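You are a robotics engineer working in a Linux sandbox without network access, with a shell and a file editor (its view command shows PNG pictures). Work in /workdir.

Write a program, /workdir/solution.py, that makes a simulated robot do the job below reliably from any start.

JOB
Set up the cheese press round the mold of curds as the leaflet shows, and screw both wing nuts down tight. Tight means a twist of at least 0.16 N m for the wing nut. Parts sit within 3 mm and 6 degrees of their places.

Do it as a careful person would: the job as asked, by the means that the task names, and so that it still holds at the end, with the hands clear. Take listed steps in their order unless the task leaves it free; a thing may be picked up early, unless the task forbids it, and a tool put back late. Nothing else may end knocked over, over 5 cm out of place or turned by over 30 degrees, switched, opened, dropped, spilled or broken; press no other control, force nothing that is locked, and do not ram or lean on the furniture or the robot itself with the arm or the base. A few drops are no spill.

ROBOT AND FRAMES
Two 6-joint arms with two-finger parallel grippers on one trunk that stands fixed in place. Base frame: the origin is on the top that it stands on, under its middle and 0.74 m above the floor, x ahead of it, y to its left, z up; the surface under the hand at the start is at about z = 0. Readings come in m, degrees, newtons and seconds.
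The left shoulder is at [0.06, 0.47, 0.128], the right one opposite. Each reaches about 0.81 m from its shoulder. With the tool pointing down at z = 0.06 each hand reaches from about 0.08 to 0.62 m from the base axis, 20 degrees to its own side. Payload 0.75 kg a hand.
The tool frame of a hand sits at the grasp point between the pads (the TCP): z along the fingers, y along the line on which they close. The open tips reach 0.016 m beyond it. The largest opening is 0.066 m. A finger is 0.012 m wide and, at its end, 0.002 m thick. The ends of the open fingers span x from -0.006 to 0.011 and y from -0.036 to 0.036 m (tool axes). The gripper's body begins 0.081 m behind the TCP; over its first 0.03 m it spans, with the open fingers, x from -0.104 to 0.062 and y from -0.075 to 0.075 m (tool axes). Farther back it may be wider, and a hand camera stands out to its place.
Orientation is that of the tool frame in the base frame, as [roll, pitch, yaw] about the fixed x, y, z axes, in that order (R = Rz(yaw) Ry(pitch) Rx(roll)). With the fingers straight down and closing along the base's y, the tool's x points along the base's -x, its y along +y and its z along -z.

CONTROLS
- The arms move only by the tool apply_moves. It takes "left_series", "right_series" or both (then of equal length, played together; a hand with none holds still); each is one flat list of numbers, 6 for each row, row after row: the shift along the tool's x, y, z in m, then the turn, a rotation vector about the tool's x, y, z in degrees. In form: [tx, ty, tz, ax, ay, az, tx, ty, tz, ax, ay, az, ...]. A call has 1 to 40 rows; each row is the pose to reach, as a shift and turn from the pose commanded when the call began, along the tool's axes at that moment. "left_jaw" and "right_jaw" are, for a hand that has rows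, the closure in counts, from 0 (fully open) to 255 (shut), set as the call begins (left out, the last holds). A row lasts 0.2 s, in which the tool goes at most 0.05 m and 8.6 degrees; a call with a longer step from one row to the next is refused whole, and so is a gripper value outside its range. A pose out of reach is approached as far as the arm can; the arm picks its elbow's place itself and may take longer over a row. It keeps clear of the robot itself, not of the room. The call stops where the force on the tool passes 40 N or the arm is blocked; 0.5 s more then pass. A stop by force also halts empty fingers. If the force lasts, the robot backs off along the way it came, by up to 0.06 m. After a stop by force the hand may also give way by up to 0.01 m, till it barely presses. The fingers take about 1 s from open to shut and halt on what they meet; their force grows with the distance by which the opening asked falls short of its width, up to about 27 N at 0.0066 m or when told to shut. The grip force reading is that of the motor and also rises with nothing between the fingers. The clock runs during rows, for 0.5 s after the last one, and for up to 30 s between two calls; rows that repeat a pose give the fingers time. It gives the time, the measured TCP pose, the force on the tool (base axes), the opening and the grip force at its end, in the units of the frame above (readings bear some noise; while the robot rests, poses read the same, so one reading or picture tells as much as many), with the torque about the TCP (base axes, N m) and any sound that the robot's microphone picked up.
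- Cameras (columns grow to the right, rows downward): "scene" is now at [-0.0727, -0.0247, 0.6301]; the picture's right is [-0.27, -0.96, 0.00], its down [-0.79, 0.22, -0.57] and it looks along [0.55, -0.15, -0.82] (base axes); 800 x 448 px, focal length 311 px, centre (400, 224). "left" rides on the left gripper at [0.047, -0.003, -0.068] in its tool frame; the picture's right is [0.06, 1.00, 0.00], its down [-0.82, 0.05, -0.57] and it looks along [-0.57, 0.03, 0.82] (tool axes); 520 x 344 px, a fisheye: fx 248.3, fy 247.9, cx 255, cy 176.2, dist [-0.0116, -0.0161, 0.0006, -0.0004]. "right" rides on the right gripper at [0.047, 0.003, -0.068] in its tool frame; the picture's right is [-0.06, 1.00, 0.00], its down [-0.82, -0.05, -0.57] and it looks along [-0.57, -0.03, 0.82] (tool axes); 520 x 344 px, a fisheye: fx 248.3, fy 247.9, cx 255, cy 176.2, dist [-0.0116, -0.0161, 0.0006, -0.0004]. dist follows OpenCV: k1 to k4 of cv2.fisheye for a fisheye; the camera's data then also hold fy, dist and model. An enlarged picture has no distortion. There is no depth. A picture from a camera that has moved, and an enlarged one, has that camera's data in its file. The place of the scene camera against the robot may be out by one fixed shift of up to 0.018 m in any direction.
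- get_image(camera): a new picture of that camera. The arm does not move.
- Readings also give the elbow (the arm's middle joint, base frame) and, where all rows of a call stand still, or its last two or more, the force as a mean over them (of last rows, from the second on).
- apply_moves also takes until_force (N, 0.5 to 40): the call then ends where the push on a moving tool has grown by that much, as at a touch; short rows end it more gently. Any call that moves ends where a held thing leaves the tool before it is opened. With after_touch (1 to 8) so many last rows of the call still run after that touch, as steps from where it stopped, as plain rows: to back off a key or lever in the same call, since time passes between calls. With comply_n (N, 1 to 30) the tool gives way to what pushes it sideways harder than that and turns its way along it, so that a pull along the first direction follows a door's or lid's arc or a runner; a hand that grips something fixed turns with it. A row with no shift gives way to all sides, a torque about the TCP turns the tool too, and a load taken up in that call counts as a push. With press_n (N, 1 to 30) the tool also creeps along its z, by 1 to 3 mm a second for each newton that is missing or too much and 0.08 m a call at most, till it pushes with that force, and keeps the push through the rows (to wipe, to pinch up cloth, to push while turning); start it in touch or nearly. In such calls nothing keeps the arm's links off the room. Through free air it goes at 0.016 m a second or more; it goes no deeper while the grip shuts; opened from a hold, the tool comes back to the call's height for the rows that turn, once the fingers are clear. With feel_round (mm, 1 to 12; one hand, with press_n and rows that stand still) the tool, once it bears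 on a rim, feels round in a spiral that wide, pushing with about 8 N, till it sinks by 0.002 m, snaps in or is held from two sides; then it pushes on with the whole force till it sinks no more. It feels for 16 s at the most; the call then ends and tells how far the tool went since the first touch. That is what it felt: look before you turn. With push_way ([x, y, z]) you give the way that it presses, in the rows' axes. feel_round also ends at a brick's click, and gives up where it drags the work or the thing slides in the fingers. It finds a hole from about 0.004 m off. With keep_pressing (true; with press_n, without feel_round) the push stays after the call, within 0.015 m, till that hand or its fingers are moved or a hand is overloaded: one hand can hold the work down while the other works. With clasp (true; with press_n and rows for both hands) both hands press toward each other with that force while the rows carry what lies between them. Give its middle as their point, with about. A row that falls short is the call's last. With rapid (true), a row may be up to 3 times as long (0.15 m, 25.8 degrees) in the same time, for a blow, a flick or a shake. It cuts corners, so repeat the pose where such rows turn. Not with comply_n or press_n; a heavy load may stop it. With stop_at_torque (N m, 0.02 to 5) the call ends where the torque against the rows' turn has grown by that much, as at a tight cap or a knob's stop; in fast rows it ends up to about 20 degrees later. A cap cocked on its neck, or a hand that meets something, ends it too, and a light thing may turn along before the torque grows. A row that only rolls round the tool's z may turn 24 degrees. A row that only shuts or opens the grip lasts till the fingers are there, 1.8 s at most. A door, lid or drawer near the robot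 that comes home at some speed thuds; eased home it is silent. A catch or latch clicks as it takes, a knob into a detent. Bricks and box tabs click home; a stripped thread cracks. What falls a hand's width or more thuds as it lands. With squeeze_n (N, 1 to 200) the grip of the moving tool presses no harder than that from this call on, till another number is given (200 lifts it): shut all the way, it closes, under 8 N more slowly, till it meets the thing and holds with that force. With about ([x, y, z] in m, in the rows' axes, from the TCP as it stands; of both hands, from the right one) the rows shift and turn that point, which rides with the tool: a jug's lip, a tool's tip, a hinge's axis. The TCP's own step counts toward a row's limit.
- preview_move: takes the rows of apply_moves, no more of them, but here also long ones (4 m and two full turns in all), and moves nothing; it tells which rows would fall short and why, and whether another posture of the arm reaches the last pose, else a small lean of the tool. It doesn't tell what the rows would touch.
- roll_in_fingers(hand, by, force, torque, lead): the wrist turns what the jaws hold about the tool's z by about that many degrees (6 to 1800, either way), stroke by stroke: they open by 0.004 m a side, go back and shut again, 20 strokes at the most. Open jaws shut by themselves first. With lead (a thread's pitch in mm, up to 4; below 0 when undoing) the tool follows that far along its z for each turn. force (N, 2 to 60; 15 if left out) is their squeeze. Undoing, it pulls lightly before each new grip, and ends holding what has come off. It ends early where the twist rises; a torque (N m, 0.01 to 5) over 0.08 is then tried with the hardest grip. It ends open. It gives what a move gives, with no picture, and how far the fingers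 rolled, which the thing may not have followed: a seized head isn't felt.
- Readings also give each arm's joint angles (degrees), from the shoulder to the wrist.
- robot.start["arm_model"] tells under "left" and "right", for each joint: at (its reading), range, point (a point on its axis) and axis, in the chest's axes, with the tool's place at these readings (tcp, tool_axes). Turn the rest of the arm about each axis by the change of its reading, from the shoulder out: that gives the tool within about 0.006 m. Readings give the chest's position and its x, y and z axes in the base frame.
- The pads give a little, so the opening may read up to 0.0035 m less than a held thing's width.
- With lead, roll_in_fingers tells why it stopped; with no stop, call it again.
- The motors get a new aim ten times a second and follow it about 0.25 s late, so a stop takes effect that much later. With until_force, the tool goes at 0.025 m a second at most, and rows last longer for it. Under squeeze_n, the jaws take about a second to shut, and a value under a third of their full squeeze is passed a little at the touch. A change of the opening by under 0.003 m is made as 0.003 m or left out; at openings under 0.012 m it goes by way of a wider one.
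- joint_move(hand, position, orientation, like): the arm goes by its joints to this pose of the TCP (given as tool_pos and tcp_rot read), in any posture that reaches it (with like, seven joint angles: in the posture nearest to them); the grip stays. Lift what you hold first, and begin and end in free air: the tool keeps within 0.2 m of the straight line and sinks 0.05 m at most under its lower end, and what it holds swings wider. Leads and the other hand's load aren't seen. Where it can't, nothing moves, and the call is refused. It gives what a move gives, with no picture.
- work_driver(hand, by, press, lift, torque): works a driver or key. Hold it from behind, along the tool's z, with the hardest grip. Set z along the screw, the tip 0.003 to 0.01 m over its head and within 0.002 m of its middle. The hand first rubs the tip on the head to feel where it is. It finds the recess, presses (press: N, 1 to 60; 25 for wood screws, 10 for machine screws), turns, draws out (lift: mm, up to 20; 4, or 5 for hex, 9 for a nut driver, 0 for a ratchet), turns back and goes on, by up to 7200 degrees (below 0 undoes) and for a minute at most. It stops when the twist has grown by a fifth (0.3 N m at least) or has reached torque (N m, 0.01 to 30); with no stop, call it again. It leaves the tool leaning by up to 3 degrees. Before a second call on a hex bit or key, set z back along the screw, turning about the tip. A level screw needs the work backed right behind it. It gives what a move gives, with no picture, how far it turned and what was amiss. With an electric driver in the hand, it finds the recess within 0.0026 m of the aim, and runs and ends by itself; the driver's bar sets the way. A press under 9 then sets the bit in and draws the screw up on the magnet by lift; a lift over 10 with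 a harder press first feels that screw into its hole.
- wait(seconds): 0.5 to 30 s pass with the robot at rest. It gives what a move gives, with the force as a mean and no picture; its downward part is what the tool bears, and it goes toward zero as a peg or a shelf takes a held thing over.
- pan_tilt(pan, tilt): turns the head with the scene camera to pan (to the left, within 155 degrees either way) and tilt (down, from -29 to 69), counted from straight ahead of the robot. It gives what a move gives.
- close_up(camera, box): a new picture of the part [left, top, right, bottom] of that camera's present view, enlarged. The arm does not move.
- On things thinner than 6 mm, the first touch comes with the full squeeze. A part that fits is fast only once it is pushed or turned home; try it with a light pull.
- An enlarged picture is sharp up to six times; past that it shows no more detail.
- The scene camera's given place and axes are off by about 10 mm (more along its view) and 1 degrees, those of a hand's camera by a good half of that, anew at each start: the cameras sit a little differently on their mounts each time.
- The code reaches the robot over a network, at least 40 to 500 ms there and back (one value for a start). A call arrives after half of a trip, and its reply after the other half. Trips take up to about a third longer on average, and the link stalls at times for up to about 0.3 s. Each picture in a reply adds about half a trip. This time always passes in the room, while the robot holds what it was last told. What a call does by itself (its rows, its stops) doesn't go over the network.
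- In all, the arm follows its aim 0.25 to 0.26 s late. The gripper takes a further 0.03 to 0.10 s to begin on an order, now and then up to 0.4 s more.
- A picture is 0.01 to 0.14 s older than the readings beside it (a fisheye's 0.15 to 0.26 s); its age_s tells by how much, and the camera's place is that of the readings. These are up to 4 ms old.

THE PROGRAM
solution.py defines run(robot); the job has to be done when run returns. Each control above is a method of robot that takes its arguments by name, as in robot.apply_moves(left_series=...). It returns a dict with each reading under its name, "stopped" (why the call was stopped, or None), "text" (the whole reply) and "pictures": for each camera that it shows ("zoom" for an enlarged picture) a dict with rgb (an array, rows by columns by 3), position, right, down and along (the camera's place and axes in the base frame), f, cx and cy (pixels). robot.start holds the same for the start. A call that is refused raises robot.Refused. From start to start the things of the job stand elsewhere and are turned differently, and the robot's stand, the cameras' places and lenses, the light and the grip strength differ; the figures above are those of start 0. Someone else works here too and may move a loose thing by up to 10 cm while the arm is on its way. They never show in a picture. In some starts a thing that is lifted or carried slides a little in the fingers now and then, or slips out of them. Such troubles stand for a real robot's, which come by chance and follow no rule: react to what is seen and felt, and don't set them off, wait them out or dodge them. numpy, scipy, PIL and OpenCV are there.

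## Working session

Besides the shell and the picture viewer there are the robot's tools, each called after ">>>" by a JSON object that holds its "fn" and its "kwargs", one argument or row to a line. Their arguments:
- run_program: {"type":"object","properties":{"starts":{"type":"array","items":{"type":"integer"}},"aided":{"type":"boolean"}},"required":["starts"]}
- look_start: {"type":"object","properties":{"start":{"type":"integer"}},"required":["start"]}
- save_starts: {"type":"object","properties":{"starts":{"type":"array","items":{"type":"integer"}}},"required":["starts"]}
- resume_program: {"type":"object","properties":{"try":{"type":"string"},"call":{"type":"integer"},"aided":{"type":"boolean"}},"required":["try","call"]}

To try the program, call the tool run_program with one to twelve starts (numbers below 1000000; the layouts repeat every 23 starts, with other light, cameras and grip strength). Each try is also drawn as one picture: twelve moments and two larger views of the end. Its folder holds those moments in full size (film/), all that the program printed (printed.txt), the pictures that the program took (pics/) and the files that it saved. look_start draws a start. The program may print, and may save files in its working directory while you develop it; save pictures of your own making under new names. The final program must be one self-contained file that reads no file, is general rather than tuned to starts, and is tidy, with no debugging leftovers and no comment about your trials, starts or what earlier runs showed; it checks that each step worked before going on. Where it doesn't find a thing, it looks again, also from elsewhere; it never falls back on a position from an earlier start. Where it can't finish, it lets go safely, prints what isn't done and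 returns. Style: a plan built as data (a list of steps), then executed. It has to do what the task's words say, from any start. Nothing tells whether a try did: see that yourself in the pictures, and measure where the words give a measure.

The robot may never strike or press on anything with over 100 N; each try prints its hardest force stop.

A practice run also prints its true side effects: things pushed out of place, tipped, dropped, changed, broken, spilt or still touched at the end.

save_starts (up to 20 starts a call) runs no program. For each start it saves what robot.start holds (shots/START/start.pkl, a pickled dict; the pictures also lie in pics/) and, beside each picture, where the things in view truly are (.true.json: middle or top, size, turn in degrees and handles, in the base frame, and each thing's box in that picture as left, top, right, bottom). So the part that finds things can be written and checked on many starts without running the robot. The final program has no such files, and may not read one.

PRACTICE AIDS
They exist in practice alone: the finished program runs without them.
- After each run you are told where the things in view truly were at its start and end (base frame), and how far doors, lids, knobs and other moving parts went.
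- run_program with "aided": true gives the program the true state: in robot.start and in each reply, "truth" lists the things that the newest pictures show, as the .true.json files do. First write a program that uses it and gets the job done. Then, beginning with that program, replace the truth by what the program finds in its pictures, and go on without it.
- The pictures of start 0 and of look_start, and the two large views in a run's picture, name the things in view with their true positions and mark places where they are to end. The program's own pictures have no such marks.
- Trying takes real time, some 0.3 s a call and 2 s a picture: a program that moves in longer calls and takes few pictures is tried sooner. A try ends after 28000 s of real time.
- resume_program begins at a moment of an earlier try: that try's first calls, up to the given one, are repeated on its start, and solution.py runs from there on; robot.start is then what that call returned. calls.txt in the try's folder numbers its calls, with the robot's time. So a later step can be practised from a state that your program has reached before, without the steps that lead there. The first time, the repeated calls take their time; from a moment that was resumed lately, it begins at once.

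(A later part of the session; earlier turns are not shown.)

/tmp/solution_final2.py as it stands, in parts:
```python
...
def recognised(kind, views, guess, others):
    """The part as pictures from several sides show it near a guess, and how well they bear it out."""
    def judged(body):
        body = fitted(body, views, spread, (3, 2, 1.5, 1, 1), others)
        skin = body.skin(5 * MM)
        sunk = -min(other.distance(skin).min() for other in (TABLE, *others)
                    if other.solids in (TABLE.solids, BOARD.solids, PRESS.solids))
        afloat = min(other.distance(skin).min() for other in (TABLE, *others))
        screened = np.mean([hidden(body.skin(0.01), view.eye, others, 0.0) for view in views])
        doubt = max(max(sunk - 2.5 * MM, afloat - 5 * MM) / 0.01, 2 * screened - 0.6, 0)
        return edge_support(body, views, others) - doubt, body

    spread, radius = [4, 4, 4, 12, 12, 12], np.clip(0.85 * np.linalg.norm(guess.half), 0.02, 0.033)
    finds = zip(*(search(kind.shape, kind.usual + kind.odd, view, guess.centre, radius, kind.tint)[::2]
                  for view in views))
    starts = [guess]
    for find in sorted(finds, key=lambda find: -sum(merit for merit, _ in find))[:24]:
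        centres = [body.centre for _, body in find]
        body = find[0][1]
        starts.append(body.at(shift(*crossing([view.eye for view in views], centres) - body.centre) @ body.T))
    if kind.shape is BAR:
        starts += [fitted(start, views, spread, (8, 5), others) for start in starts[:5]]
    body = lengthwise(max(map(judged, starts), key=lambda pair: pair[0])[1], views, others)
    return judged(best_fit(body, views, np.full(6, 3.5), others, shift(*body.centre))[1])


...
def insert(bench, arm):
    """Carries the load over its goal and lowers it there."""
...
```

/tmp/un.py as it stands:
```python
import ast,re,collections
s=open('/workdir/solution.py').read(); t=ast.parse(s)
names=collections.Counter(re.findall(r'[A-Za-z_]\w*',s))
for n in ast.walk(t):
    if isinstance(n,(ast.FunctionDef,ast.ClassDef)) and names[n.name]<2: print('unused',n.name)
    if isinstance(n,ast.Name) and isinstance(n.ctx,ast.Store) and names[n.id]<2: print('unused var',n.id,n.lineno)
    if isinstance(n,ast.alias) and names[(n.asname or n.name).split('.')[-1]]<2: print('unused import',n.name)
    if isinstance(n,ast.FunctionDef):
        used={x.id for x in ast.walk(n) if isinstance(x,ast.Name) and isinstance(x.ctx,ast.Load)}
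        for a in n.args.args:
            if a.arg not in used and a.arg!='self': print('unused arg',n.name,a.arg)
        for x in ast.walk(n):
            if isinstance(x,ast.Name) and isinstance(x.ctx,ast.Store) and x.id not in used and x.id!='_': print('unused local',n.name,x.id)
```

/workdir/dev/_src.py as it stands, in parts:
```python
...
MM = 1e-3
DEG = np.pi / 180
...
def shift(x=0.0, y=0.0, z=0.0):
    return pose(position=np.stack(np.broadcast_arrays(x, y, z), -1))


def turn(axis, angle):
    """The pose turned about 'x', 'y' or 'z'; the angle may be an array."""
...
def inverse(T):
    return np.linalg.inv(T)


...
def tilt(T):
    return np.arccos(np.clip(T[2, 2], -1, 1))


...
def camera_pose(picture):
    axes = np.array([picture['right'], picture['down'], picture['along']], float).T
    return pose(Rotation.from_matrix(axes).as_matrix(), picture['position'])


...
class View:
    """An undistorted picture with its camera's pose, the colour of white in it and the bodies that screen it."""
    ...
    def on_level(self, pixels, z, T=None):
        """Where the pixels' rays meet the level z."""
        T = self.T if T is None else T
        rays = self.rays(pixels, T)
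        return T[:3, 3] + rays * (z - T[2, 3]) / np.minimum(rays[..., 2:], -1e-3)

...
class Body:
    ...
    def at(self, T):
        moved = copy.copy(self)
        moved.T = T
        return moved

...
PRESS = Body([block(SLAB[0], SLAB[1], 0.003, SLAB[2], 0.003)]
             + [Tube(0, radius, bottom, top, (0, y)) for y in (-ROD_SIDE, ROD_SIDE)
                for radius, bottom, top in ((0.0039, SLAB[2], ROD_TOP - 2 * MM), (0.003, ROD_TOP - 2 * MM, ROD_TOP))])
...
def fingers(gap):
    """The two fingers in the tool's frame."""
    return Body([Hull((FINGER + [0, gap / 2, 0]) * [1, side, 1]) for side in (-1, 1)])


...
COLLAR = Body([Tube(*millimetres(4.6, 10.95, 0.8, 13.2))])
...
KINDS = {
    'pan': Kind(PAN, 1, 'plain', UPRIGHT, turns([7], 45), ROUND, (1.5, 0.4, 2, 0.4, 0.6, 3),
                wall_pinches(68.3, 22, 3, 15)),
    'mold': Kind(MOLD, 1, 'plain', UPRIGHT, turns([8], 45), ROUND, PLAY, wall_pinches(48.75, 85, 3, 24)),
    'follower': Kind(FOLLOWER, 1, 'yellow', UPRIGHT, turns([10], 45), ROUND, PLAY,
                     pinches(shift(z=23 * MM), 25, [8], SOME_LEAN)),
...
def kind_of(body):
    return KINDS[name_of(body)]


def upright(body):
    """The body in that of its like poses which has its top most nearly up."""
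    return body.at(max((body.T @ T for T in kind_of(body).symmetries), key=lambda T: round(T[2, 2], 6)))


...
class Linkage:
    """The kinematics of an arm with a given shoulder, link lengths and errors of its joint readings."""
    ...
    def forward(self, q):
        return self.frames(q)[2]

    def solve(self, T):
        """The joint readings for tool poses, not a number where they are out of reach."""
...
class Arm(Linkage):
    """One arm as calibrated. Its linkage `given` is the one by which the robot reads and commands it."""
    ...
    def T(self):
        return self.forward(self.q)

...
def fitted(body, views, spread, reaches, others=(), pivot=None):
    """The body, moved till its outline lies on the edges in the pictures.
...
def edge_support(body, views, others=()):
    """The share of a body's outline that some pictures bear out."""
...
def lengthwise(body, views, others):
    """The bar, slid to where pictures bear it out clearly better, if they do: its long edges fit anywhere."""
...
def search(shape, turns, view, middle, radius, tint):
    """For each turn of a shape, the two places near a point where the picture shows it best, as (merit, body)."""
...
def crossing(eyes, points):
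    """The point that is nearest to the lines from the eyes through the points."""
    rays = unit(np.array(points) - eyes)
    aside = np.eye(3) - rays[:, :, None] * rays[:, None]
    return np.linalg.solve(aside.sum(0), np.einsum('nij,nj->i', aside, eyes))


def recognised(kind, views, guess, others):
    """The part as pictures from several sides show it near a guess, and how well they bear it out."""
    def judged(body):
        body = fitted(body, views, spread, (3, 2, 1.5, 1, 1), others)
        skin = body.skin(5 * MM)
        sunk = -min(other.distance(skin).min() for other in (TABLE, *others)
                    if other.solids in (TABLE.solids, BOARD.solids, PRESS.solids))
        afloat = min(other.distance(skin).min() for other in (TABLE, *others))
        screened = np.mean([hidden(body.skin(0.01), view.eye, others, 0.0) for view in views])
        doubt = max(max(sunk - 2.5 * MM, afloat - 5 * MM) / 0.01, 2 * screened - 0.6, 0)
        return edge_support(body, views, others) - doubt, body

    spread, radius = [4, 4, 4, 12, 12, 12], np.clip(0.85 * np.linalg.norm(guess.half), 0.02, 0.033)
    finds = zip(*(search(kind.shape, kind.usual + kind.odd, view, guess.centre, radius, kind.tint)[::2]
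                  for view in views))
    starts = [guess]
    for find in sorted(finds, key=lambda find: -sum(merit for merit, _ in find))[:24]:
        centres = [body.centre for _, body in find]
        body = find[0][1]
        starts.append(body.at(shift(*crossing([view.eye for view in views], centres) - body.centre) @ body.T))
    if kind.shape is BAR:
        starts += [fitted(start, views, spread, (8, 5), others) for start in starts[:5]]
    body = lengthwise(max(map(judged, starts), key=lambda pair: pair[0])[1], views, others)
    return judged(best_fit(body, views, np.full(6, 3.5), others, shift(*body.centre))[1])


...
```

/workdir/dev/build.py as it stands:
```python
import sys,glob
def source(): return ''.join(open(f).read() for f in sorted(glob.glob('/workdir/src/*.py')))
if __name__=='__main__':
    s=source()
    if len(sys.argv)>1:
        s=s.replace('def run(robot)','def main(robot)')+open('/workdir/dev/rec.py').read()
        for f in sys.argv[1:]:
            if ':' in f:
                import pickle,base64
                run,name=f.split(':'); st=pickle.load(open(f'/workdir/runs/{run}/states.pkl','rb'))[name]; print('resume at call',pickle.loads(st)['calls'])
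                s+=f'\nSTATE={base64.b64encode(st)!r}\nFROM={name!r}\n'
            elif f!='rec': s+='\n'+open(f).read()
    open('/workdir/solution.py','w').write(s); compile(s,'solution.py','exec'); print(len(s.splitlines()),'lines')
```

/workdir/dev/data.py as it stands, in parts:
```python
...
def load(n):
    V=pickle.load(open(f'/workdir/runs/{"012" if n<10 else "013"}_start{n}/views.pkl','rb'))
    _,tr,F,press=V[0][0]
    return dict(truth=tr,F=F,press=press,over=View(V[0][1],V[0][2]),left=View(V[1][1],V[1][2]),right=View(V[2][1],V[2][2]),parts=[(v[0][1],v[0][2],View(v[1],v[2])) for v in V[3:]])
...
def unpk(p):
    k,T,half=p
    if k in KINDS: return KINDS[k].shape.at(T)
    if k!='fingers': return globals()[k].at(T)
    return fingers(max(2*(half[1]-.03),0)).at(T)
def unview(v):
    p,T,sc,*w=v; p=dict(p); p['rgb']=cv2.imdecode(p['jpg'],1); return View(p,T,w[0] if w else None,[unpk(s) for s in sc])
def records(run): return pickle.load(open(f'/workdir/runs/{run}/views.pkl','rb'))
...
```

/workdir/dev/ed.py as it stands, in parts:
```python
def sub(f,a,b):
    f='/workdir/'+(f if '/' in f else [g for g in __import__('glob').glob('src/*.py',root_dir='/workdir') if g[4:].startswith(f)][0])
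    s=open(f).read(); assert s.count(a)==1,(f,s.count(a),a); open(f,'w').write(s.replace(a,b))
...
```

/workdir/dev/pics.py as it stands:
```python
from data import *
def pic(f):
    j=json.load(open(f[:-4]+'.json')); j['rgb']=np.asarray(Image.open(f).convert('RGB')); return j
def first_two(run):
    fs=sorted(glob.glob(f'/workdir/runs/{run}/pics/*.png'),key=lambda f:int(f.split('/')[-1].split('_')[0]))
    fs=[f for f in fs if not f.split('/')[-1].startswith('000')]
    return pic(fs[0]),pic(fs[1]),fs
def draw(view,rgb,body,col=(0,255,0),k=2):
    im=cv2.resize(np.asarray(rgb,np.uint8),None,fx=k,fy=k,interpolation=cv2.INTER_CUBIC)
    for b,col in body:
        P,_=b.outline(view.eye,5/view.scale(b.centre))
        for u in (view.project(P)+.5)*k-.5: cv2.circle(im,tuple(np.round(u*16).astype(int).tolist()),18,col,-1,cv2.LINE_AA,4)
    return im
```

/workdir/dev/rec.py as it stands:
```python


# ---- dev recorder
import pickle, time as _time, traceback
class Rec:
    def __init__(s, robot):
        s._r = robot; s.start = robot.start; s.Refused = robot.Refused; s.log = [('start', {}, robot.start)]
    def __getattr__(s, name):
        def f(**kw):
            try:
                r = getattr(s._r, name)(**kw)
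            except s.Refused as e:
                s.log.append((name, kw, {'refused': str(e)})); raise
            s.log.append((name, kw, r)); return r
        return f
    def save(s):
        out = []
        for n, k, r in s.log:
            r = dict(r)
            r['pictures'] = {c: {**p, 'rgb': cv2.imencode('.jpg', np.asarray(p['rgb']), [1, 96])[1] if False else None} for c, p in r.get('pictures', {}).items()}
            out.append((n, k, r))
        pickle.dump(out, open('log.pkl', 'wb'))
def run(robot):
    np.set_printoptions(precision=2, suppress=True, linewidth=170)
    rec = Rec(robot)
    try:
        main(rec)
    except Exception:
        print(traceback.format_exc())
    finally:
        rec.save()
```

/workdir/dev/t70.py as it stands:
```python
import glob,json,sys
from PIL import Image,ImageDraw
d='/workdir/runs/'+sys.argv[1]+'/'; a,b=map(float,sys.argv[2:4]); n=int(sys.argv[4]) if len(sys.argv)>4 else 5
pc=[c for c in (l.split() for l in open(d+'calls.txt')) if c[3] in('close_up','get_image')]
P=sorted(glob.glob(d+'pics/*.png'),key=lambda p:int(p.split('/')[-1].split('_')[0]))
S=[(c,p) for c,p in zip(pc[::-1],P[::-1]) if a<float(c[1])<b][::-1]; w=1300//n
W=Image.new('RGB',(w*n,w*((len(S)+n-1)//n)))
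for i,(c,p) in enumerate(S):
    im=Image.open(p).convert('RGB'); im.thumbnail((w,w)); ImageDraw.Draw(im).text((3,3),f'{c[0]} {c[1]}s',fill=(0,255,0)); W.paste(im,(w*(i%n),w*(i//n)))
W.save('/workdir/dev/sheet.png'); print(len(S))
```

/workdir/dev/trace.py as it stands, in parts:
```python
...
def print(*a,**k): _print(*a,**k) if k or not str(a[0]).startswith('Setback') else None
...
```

```bash
cd /workdir/dev; cat > /tmp/r4.py <<'E'
from pics import *
d='/workdir/runs/048_start690021/'
pc=[c for c in (l.split() for l in open(d+'calls.txt')) if c[3] in('close_up','get_image')]
P=sorted(glob.glob(d+'pics/*.png'),key=lambda p:int(p.split('/')[-1].split('_')[0]))
from PIL import ImageDraw
sel=[]
for c,f in list(zip(pc[::-1],P[::-1]))[::-1]:
    if float(c[1])<550: continue
    j=json.load(open(f[:-4]+'.json'))
    if j['position'][0]<0: continue
    p=pic(f); v=View(p,camera_pose(p)); x=v.on_level(v.size/2.,0.01)
    if np.linalg.norm(x[:2]-[0.191,-0.494])<0.05: print(c[0],c[1],x*1000); sel.append((c,f))
w=260;n=5
W=Image.new('RGB',(w*n,w*((len(sel)+n-1)//n)))
for i,(c,p) in enumerate(sel):
    im=Image.open(p).convert('RGB'); im.thumbnail((w,w)); ImageDraw.Draw(im).text((3,3),f'{c[0]} {c[1]}s',fill=(0,255,0)); W.paste(im,(w*(i%n),w*(i//n)))
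W.save('sheet.png')
E
PYTHONPATH=.:$PYTHONPATH python3 /tmp/r4.py; tail -2 ../runs/048_start690021/calls.txt
```

```text
279 556.9 [ 181.13 -505.19   10.  ]
281 560.3 [ 172.43 -497.97   10.  ]
424 965.3 [ 142.74 -499.08   10.  ]
518 1282.8 [ 180.05 -488.35   10.  ]
520 1285.8 [ 178.28 -477.87   10.  ]
657 1699.9 [ 188.07 -461.13   10.  ]
659 1702.9 [ 181.06 -452.56   10.  ]
973 2720.5 [ 193.13 -488.45   10.  ]
975 2723.1 [ 186.61 -477.31   10.  ]
1165 3324.7 s apply_moves
1166 3327.3 s apply_moves
```

View /workdir/dev/sheet.png

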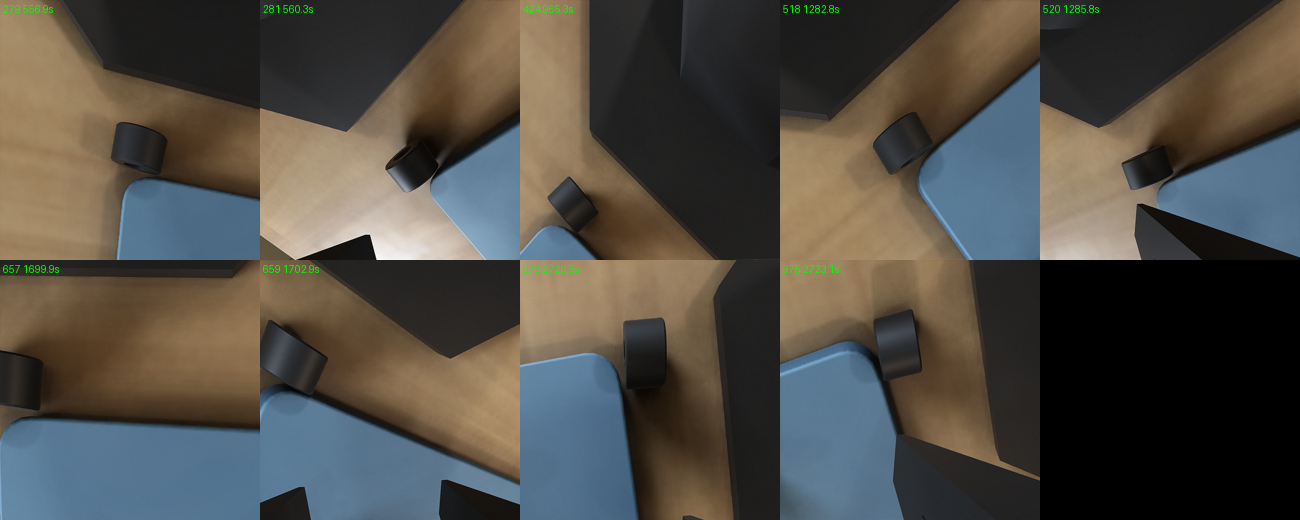

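```bash
cd /workdir/dev; cat > r48.py <<'E'
from pics import *
d='/workdir/runs/048_start690021/'
S=pickle.loads(pickle.load(open('/workdir/runs/049_start690021/states.pkl','rb'))['right collar'])
ad,f,g,l=S['arms'][1]
a=Arm.__new__(Arm); a.__dict__.update(ad); a.given=Linkage(*g)
others=[PRESS.at(S['rest']['press'])]+[unpk(p) for p in S['boards']]+[unpk(p) for p in S['mounted'].values()]
pc=[c for c in (l.split() for l in open(d+'calls.txt')) if c[3] in('close_up','get_image')]
P=sorted(glob.glob(d+'pics/*.png'),key=lambda p:int(p.split('/')[-1].split('_')[0]))
M={int(c[0]):p for c,p in zip(pc[::-1],P[::-1])}
def view(call):
    p=pic(M[call])
    tool=camera_pose(p)@inverse(a.given_mount); T=a.forward(a.given.solve(tool))
    return View(p,T@a.mount,a.white,[fingers(0.036).at(T)])
PAIRS=[[view(i),view(j)] for i,j in ((279,281),(518,520),(973,975))]
guess=COLLAR.at(shift(0.1977,-0.5095,0.0121)@turn('x',np.pi/4)@shift(*-COLLAR.middle))
kind=KINDS['collar']
E
cat > /tmp/r5.py <<'E'
from r48 import *
ims=[]
for views in PAIRS:
    t=time.process_time(); s,b=recognised(kind,views,guess,others); print('rec',round(s,2),b.centre*1000,b.T[:3,2],time.process_time()-t)
    st=COLLAR.at(shift(0.198,-0.512,0.011)@turn('y',np.pi/2)@shift(*-COLLAR.middle))
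    x=fitted(st,views,[4,4,4,12,12,12],(5,3,2,1.5,1,1),others)
    print(' true',round(edge_support(x,views,others),2),x.centre*1000,x.T[:3,2],[round(edge_support(x,[v],others),2) for v in views])
    sing=[fitted(x,[v],[4,4,.1,5,5,5],(5,3,2,1.5,1,1),others) for v in views]
    print(' single',[(s.centre*1000,round(edge_support(s,[v],others),2)) for s,v in zip(sing,views)])
    F=list(zip(*(search(kind.shape,kind.usual+kind.odd,v,guess.centre,0.02,kind.tint)[::2] for v in views)))
    for i,f in enumerate(sorted(F,key=lambda f:-sum(m for m,_ in f))):
        if abs(f[0][1].T[0,2])>.99 or i<2: print('  ',i,[round(float(m),2) for m,_ in f],f[0][1].T[:3,2],[b.centre*1000 for _,b in f],crossing([v.eye for v in views],[b.centre for _,b in f])*1000)
    ims.append(np.vstack([cv2.resize(draw(v,v.rgb,[(x,(0,255,0)),(b,(255,0,0))],k=2),(430,430),interpolation=cv2.INTER_AREA) for v in views]))
Image.fromarray(np.hstack(ims)).save('v1.png')
E
PYTHONPATH=.:$PYTHONPATH python3 /tmp/r5.py
```

```text
rec 0.37 [ 200.24 -512.45   13.21] [ 0.26 -0.62  0.74] 4.850250937
 true 0.66 [ 198.45 -512.7     9.94] [ 0.99 -0.08  0.06] [np.float64(0.68), np.float64(0.64)]
 single [(array([ 199.25, -512.77,    9.94]), np.float64(0.71)), (array([ 196.45, -512.94,    9.95]), np.float64(0.71))]
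   0 [0.76, 0.65] [0.   0.71 0.71] [array([ 200.4, -512.2,   12.1]), array([ 196.8, -505. ,   12.1])] [ 198.77 -512.06    3.29]
   1 [0.69, 0.67] [0. 0. 1.] [array([ 200.4, -512.2,   12.1]), array([ 197.7, -505. ,   12.1])] [ 199.25 -511.9     3.74]
   16 [0.56, 0.63] [ 1. -0.  0.] [array([ 199.5, -513.1,   12.1]), array([ 196.8, -505.9,   12.1])] [ 198.3  -512.85    3.75]
rec 0.48 [ 196.46 -512.4    10.27] [-0.93  0.03  0.36] 4.865118471
 true 0.7 [ 197.08 -512.48   10.46] [ 0.99 -0.09  0.05] [np.float64(0.68), np.float64(0.72)]
 single [(array([ 197.35, -512.51,   10.46]), np.float64(0.69)), (array([ 197.07, -512.46,   10.46]), np.float64(0.72))]
   0 [0.73, 0.65] [ 0.21 -0.37  0.91] [array([ 198.6, -512.2,   12.1]), array([ 199.5, -505.9,   12.1])] [ 198.8  -510.89    5.2 ]
   1 [0.59, 0.78] [ 1. -0.  0.] [array([ 197.7, -513.1,   12.1]), array([ 197.7, -505.9,   12.1])] [ 197.32 -511.7     3.85]
rec 0.72 [ 199.75 -509.71   10.49] [ 1.   -0.08 -0.03] 5.641653307999999
 true 0.72 [ 199.74 -509.71   10.51] [ 1.   -0.08 -0.03] [np.float64(0.71), np.float64(0.74)]
 single [(array([ 200.08, -509.72,   10.51]), np.float64(0.72)), (array([ 199.5 , -509.71,   10.52]), np.float64(0.74))]
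   0 [0.71, 0.63] [ 1. -0.  0.] [array([ 199.5, -508.6,   12.1]), array([ 199.5, -510.4,   12.1])] [ 199.44 -509.29    9.85]
   1 [0.64, 0.65] [ 0.21 -0.37  0.91] [array([ 201.3, -507.7,   12.1]), array([ 201.3, -512.2,   12.1])] [ 201.22 -509.44    6.36]
```

View /workdir/dev/v1.png

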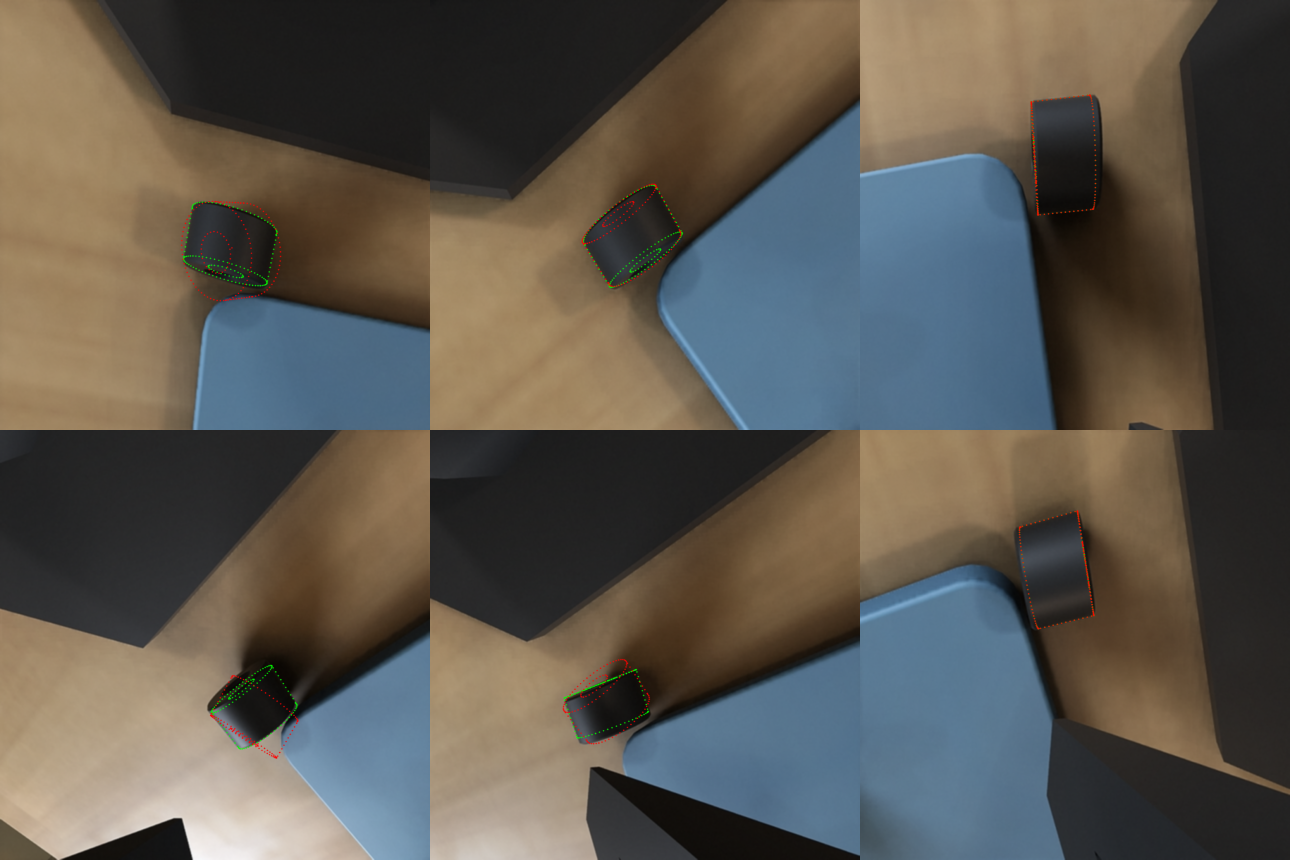

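```bash
cd /workdir/dev; sed -n 972,1000p ../runs/048_start690021/calls.txt | tr '\n' ';'; echo; python3 t70.py 048_start690021 2715 2800 5; grep -n -A22 "^def check_unmoved" ../src/i_handle.py; grep -n -A45 "^def take" ../src/i_handle.py; cat ed.py
```

```text
972 2720.4 s apply_moves;973 2720.5 s close_up;974 2723.0 s apply_moves;975 2723.1 s close_up;976 2732.1 s apply_moves;977 2732.2 s close_up;978 2733.0 s close_up;979 2733.1 s close_up;980 2744.4 s apply_moves;981 2744.4 s close_up;982 2746.3 s apply_moves;983 2748.6 s apply_moves;984 2748.7 s close_up;985 2755.1 s apply_moves;986 2760.9 s apply_moves;987 2760.9 s close_up;988 2764.3 s apply_moves;989 2764.3 s close_up;990 2769.4 s apply_moves;991 2774.2 s apply_moves;992 2774.2 s close_up;993 2777.2 s apply_moves;994 2779.8 s apply_moves;995 2779.8 s close_up;996 2784.9 s apply_moves;997 2792.2 s apply_moves;998 2792.3 s close_up;999 2797.8 s apply_moves;1000 2803.0 s apply_moves;
12
119:def check_unmoved(bench, arm, body, guess):
120-    """Makes sure that a part still lies where it was measured."""
121-    view, others = arm.look(surroundings(body, 0.01)), bench.things(guess)
122-    seen = lengthwise(fitted(body, [view], [2, 2, 1, 3, 3, 3], (3, 2, 1), others), [view], others)
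123-    if edge_support(seen, [view], others) < 0.35 or np.linalg.norm(seen.centre - body.centre) > 3 * MM:
124-        raise Setback('the part has been moved')
125-
126-
127-def steady(arm):
128-    """A test that tool poses keep the mold, if that is the load, within a small tilt of how it is now."""
129-    up = arm.T[2, :3]
130-    return (lambda tools: tools[..., 2, :3] @ up > np.cos(14 * DEG)) if arm.load.solids is MOLD.solids else None
131-
132-
133-def lift(bench, arm):
134-    """Raises the load till it is free of whatever guides it."""
135-    load, around = arm.carried()[0], np.concatenate([thing.skin(0.01) for thing in bench.things()])
136-    free = (rise for rise in np.arange(STANDOFF, 0.16, 0.01) if load.distance(around - rise * UP).min() > 7 * MM)
137-    rise_by(arm, next(free, STANDOFF), 6 * MM)
138-
139-
140-def take(bench, move, guess):
141-    """Grips a part that has been measured and lifts it."""
140:def take(bench, move, guess):
141-    """Grips a part that has been measured and lifts it."""
142-    arm, grip, body = move.arm, move.grip, move.body
143-    tool = body.T @ grip.T
144-    bench.park(but=arm)
145-    arm.set_gap(grip.opening)
146-    bench.travel(arm, arm.solve(tool @ shift(z=-STANDOFF)))
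147-    for back, tolerance in ((STANDOFF, 2 * MM), (0, 1.2 * MM)):
148-        align(arm, tool @ shift(z=-back), FINGER_TIPS, tolerance)
149-        check_unmoved(bench, arm, body, guess)
150-    if grip.sink:
151-        slide(arm, shift(z=-grip.sink / 2) @ tool, free=False)
152-    arm.set_gap(0)
153-    if not holds(arm, grip):
154-        slide(arm, shift(z=2 * MM) @ arm.T, free=False)
155-        arm.set_gap(grip.opening)
156-        slide(arm, arm.T @ shift(z=-STANDOFF))
157-        raise Setback('the fingers missed the part')
158-    bench.forget(guess)
159-    arm.load, arm.move = body.at(inverse(arm.T) @ body.T), move
160-    lift(bench, arm)
161-    check_load(bench, arm)
162-    if np.linalg.norm(arm.load.centre - carry(inverse(grip.T), body.middle)) > 9 * MM:
163-        raise Setback('the part has slid in the fingers')
164-
165-
166-def press_on(arm, start, way, goal):
167-    """Moves up or down (way is 1 or -1) over a tool pose till the tool is at the height goal or is held back.
168-
169-    The load is steered back to its line where the joints' friction leads it aside. The wrist keeps
170-    pace with the height reached, so that it does not swing the load outward when the arm is held back.
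171-    """
172-    target, aside = shift(z=arm.T[2, 3] - start[2, 3]) @ start, np.zeros(2)
173-    while way * (goal - arm.T[2, 3]) > 0.5 * MM:
174-        lag, push = way * (target[2, 3] - arm.T[2, 3]), -way * arm.force[2]
175-        if lag > 9 * MM or (lag > 4 * MM and push > 8) or (lag > 1.5 * MM and push > 17):
176-            return False
177-        target = shift(z=way * np.clip(way * (goal - arm.T[2, 3]), 1.5 * MM, (2 if push > 8 else 3) * MM)) @ target
178-        leading, pacing = arm.solve(shift(*aside, np.array([0, -way * lag])) @ target)
179-        stopped = arm.send(np.array([[*leading[:3], *pacing[3:]]] * 2), free=False)
180-        if stopped:
181-            raise Setback(f'the {arm.side} arm was stopped: {stopped}')
182-        aside = np.clip(aside + 0.4 * ((start - arm.T) @ arm.load.T)[:2, 3], -1.5 * MM, 1.5 * MM)
183-    return True
184-
185-
def sub(f,a,b):
    f='/workdir/'+(f if '/' in f else [g for g in __import__('glob').glob('src/*.py',root_dir='/workdir') if g[4:].startswith(f)][0])
    s=open(f).read(); assert s.count(a)==1,(f,s.count(a),a); open(f,'w').write(s.replace(a,b))
def between(f,a,b,new):
    f='/workdir/'+(f if '/' in f else [g for g in __import__('glob').glob('src/*.py',root_dir='/workdir') if g[4:].startswith(f)][0])
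    s=open(f).read(); i=s.index(a); j=s.index(b,i+1) if b else len(s); open(f,'w').write(s[:i]+new+s[j:])
```

View /workdir/dev/sheet.png

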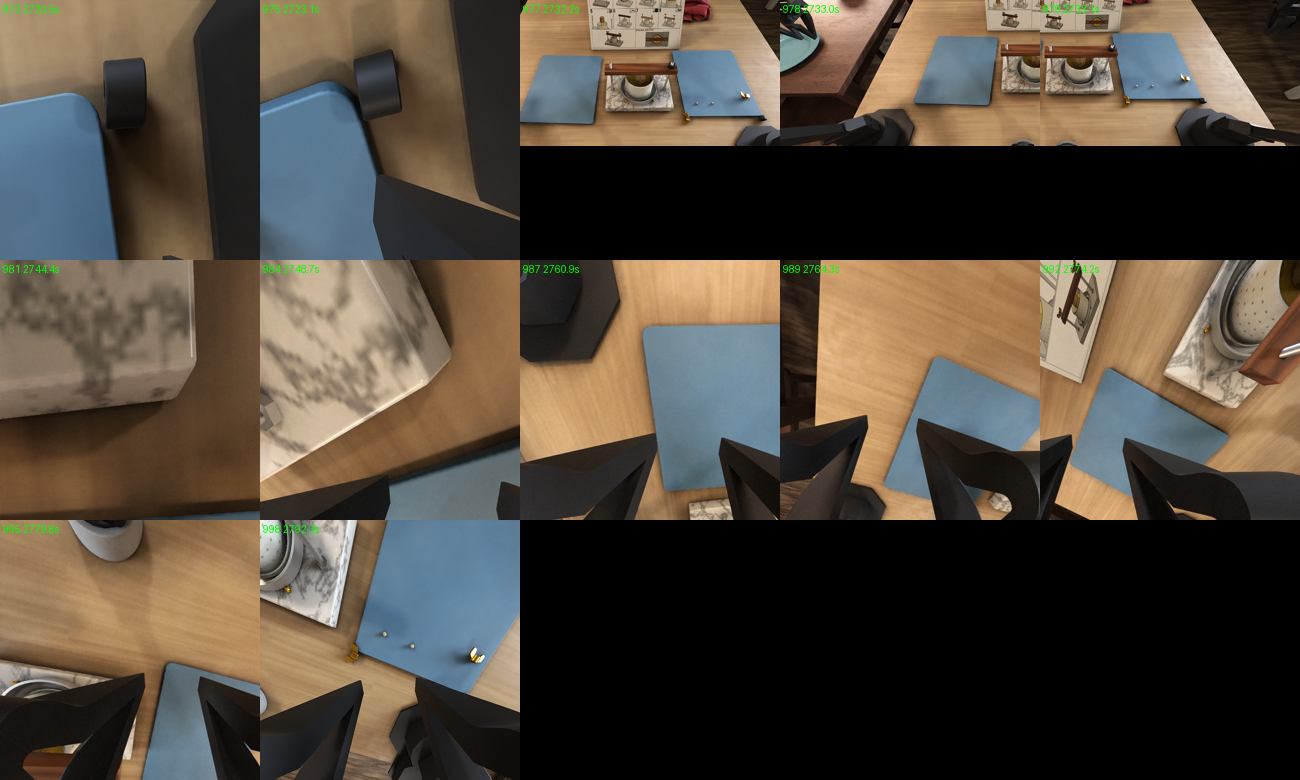

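```bash
cd /workdir/dev; rm -rf /tmp/src_bak12; cp -r ../src /tmp/src_bak12; cat > /tmp/e.py <<'E'
from ed import *
sub('f_search','''    spread, radius = [4, 4, 4, 12, 12, 12], np.clip''','''    def best(bodies):
        return max(map(judged, bodies), key=lambda pair: pair[0])

    spread, radius = [4, 4, 4, 12, 12, 12], np.clip''')
sub('f_search','''    body = lengthwise(max(map(judged, starts), key=lambda pair: pair[0])[1], views, others)
''','''    support, body = best(starts)
    if 0.25 < support < 0.62:
        body = best([body, *(body.at(shift(*body.centre) @ T @ shift(*-body.middle)) for T in kind.usual)])[1]
    body = lengthwise(body, views, others)
''')
E
PYTHONPATH=.:$PYTHONPATH python3 /tmp/e.py; cat > /tmp/r6.py <<'E'
from r48 import *
for views in PAIRS:
  for g in (guess,guess.at(shift(-0.003,0.018)@guess.T)):
    t=time.process_time(); s,b=recognised(kind,views,g,others); print('rec',round(s,2),b.centre*1000,b.T[:3,2],round(time.process_time()-t))
E
PYTHONPATH=.:$PYTHONPATH python3 /tmp/r6.py
cat > t89.py <<'E'
from data import *
import sys
O=pickle.load(open('/tmp/t86_0.pkl','rb'))+pickle.load(open('/tmp/t86_1.pkl','rb'))
want={(o[1],o[2]):o for o in O if 0.2<o[4]<0.66}
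print(len(O),len(want),flush=True)
jobs=sorted(want)[int(sys.argv[1])::2]; out=[]
for run in sorted({j[0] for j in jobs}):
    for r in records(run):
        if r['tag']!='seen' or (run,r['call']) not in jobs: continue
        g=unpk(r['body']); views=[unview(v) for v in r['views']]; others=[unpk(o) for o in r['others']]
        t=time.process_time(); s,b=recognised(kind_of(g),views,g,others); o=want[run,r['call']]
        print(o[:3],f'{o[4]:.2f}->{s:.2f} tilt {o[7]:.0f}->{tilt(upright(b).T)/DEG:.0f}',o[8].round(),(b.centre/MM).round(),round(time.process_time()-t),flush=True)
        out.append((run,r['call'],o[4],s,b.T))
pickle.dump(out,open(f'/tmp/t89_{sys.argv[1]}.pkl','wb'))
E
(timeout 480 python3 t89.py 0 > /tmp/t89_0.txt & timeout 480 python3 t89.py 1 > /tmp/t89_1.txt; wait); cat /tmp/t89_0.txt /tmp/t89_1.txt | sort
```

```text
rec 0.67 [ 198.48 -512.71    9.95] [ 0.99 -0.08  0.06] 6
rec 0.67 [ 198.5  -512.71    9.94] [ 0.99 -0.09  0.07] 7
rec 0.7 [ 197.08 -512.47   10.45] [ 0.99 -0.09  0.05] 7
rec 0.48 [ 199.86 -499.47   19.99] [ 0.98 -0.06  0.18] 7
rec 0.72 [ 199.75 -509.71   10.49] [ 1.   -0.08 -0.03] 6
rec 0.73 [ 199.75 -509.7    10.5 ] [ 1.   -0.08 -0.03] 6
('collar', '042_start460019', 1027) 0.56->0.56 tilt 3->3 [ 191. -271.   24.] [ 191. -271.   24.] 4
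('collar', '042_start460019', 1099) 0.35->0.46 tilt 2->53 [297. -39. 178.] [299. -40. 179.] 7
('collar', '042_start460019', 1107) 0.55->0.55 tilt 2->2 [ 182. -356.   25.] [ 182. -356.   25.] 7
('collar', '042_start460019', 1112) 0.48->0.48 tilt 54->54 [308. -45. 186.] [308. -45. 186.] 8
('collar', '042_start460019', 1135) 0.36->0.54 tilt 2->32 [ 184. -356.   25.] [ 184. -357.   22.] 7
('collar', '042_start460019', 1143) 0.50->0.50 tilt 89->90 [ 115. -312.   18.] [ 115. -312.   18.] 6
('collar', '042_start460019', 1167) 0.51->0.51 tilt 1->1 [ 183. -356.   25.] [ 183. -356.   25.] 4
('collar', '042_start460019', 1176) 0.51->0.24 tilt 17->1 [ 181. -354.   25.] [ 183. -356.   26.] 7
('collar', '042_start460019', 1184) 0.36->0.38 tilt 89->89 [ 115. -312.   20.] [ 115. -312.   20.] 6
('collar', '042_start460019', 1188) 0.50->0.50 tilt 88->88 [307. -51. 179.] [308. -51. 179.] 7
('collar', '042_start460019', 1211) 0.38->0.39 tilt 75->75 [ 175. -359.   21.] [ 175. -359.   21.] 9
('collar', '042_start460019', 1221) 0.52->0.53 tilt 88->88 [274. 116.  60.] [274. 116.  60.] 12
('collar', '042_start460019', 1245) 0.48->0.49 tilt 3->3 [ 184. -356.   24.] [ 184. -356.   24.] 7
('collar', '042_start460019', 1254) 0.66->0.66 tilt 3->3 [ 183. -355.   23.] [ 183. -355.   23.] 5
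('collar', '042_start460019', 1307) 0.63->0.63 tilt 2->2 [ 182. -356.   24.] [ 182. -356.   24.] 5
('collar', '042_start460019', 1429) 0.60->0.60 tilt 0->0 [ 212. -333.   24.] [ 212. -333.   24.] 5
('collar', '042_start460019', 1604) 0.57->0.57 tilt 1->1 [304. -36. 175.] [304. -36. 175.] 5
('collar', '042_start460019', 1693) 0.65->0.65 tilt 89->88 [314. -14. 177.] [314. -14. 177.] 6
('collar', '042_start460019', 1705) 0.39->0.42 tilt 26->86 [313. -19. 175.] [311. -19. 177.] 7
('collar', '042_start483021', 375) 0.53->0.53 tilt 48->48 [394. 650.  17.] [394. 651.  16.] 6
('collar', '042_start483021', 388) 0.49->0.49 tilt 83->83 [294.  28. 165.] [294.  28. 165.] 8
('collar', '042_start483021', 398) 0.55->0.54 tilt 90->90 [289.  23. 175.] [289.  23. 177.] 8
('collar', '042_start483021', 408) 0.61->0.61 tilt 71->71 [276.  13. 152.] [276.  13. 152.] 8
('collar', '042_start483021', 417) 0.46->0.46 tilt 87->87 [308.  28. 178.] [308.  28. 178.] 9
('collar', '042_start483021', 426) 0.59->0.62 tilt 86->86 [290.  23. 176.] [290.  24. 179.] 10
('collar', '042_start483021', 435) 0.45->0.44 tilt 45->46 [308.  35. 142.] [308.  35. 141.] 8
('collar', '042_start483021', 446) 0.48->0.54 tilt 87->61 [273.   5. 143.] [273.   4. 137.] 7
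('collar', '042_start483021', 455) 0.44->0.44 tilt 75->75 [285.  24. 164.] [285.  24. 164.] 9
('collar', '042_start483021', 465) 0.32->0.29 tilt 45->45 [294.  34. 157.] [294.  34. 157.] 8
('collar', '042_start483021', 476) 0.41->0.33 tilt 72->81 [280.  26. 162.] [279.  21. 163.] 9
('collar', '042_start483021', 484) 0.35->0.51 tilt 77->51 [273.  17. 171.] [274.  16. 170.] 8
('collar', '042_start483021', 492) 0.48->0.48 tilt 54->54 [303.  36. 162.] [303.  36. 162.] 8
('nut', '038_start83', 573) 0.33->0.35 tilt 6->91 [296.  32. 182.] [297.  34. 181.] 18
('nut', '038_start83', 607) 0.33->0.33 tilt 78->78 [291.  44. 181.] [291.  44. 181.] 18
('nut', '038_start84', 479) 0.33->0.15 tilt 155->93 [553. -85.  14.] [553. -87.  16.] 14
('nut', '038_start88', 512) 0.42->0.42 tilt 85->85 [536. -20.   9.] [536. -20.   9.] 14
('nut', '039_start111', 510) 0.37->0.43 tilt 166->100 [531.  -3.   9.] [530.  -3.   9.] 14
('pusher', '042_start460019', 302) 0.50->0.50 tilt 92->92 [ 270. -411.   24.] [ 270. -411.   24.] 6
535 38
535 38
```

```bash
cd /workdir; python3 - <<'E'
import sys; sys.path.insert(0,'dev')
from ed import *
sub('f_search','''    """The part as pictures from several sides show it near a guess, and how well they bear it out."""
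''','''    """The part as pictures from several sides show it near a guess, and how well they bear it out.

    Where the best fit is a poor one, the part is tried in all its usual turns at the place found.
    """
''')
E
python3 dev/build.py; awk 'length>120' solution.py; python3 /tmp/un.py; diff /tmp/solution_final2.py solution.py; cp solution.py /tmp/solution_final3.py; rm -rf /tmp/src_bak13; cp -r src /tmp/src_bak13; python3 -c "print([s%23 for s in (782021,805001,828002,851004,874006,897007,920009,943012,966014,989015,770519,793522)])"; ls runs | grep -E "782021|805001|828002|851004|874006|897007|920009|943012|966014|989015|770519|793522"
```

```text
1960 lines
unused run
1037c1037,1040
<     """The part as pictures from several sides show it near a guess, and how well they bear it out."""
---
>     """The part as pictures from several sides show it near a guess, and how well they bear it out.
> 
>     Where the best fit is a poor one, the part is tried in all its usual turns at the place found.
>     """
1047a1051,1053
>     def best(bodies):
>         return max(map(judged, bodies), key=lambda pair: pair[0])
> 
1058c1064,1067
<     body = lengthwise(max(map(judged, starts), key=lambda pair: pair[0])[1], views, others)
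---
>     support, body = best(starts)
>     if 0.25 < support < 0.62:
>         body = best([body, *(body.at(shift(*body.centre) @ T @ shift(*-body.middle)) for T in kind.usual)])[1]
>     body = lengthwise(body, views, others)
[21, 1, 2, 4, 6, 7, 9, 12, 14, 15, 19, 22]
```

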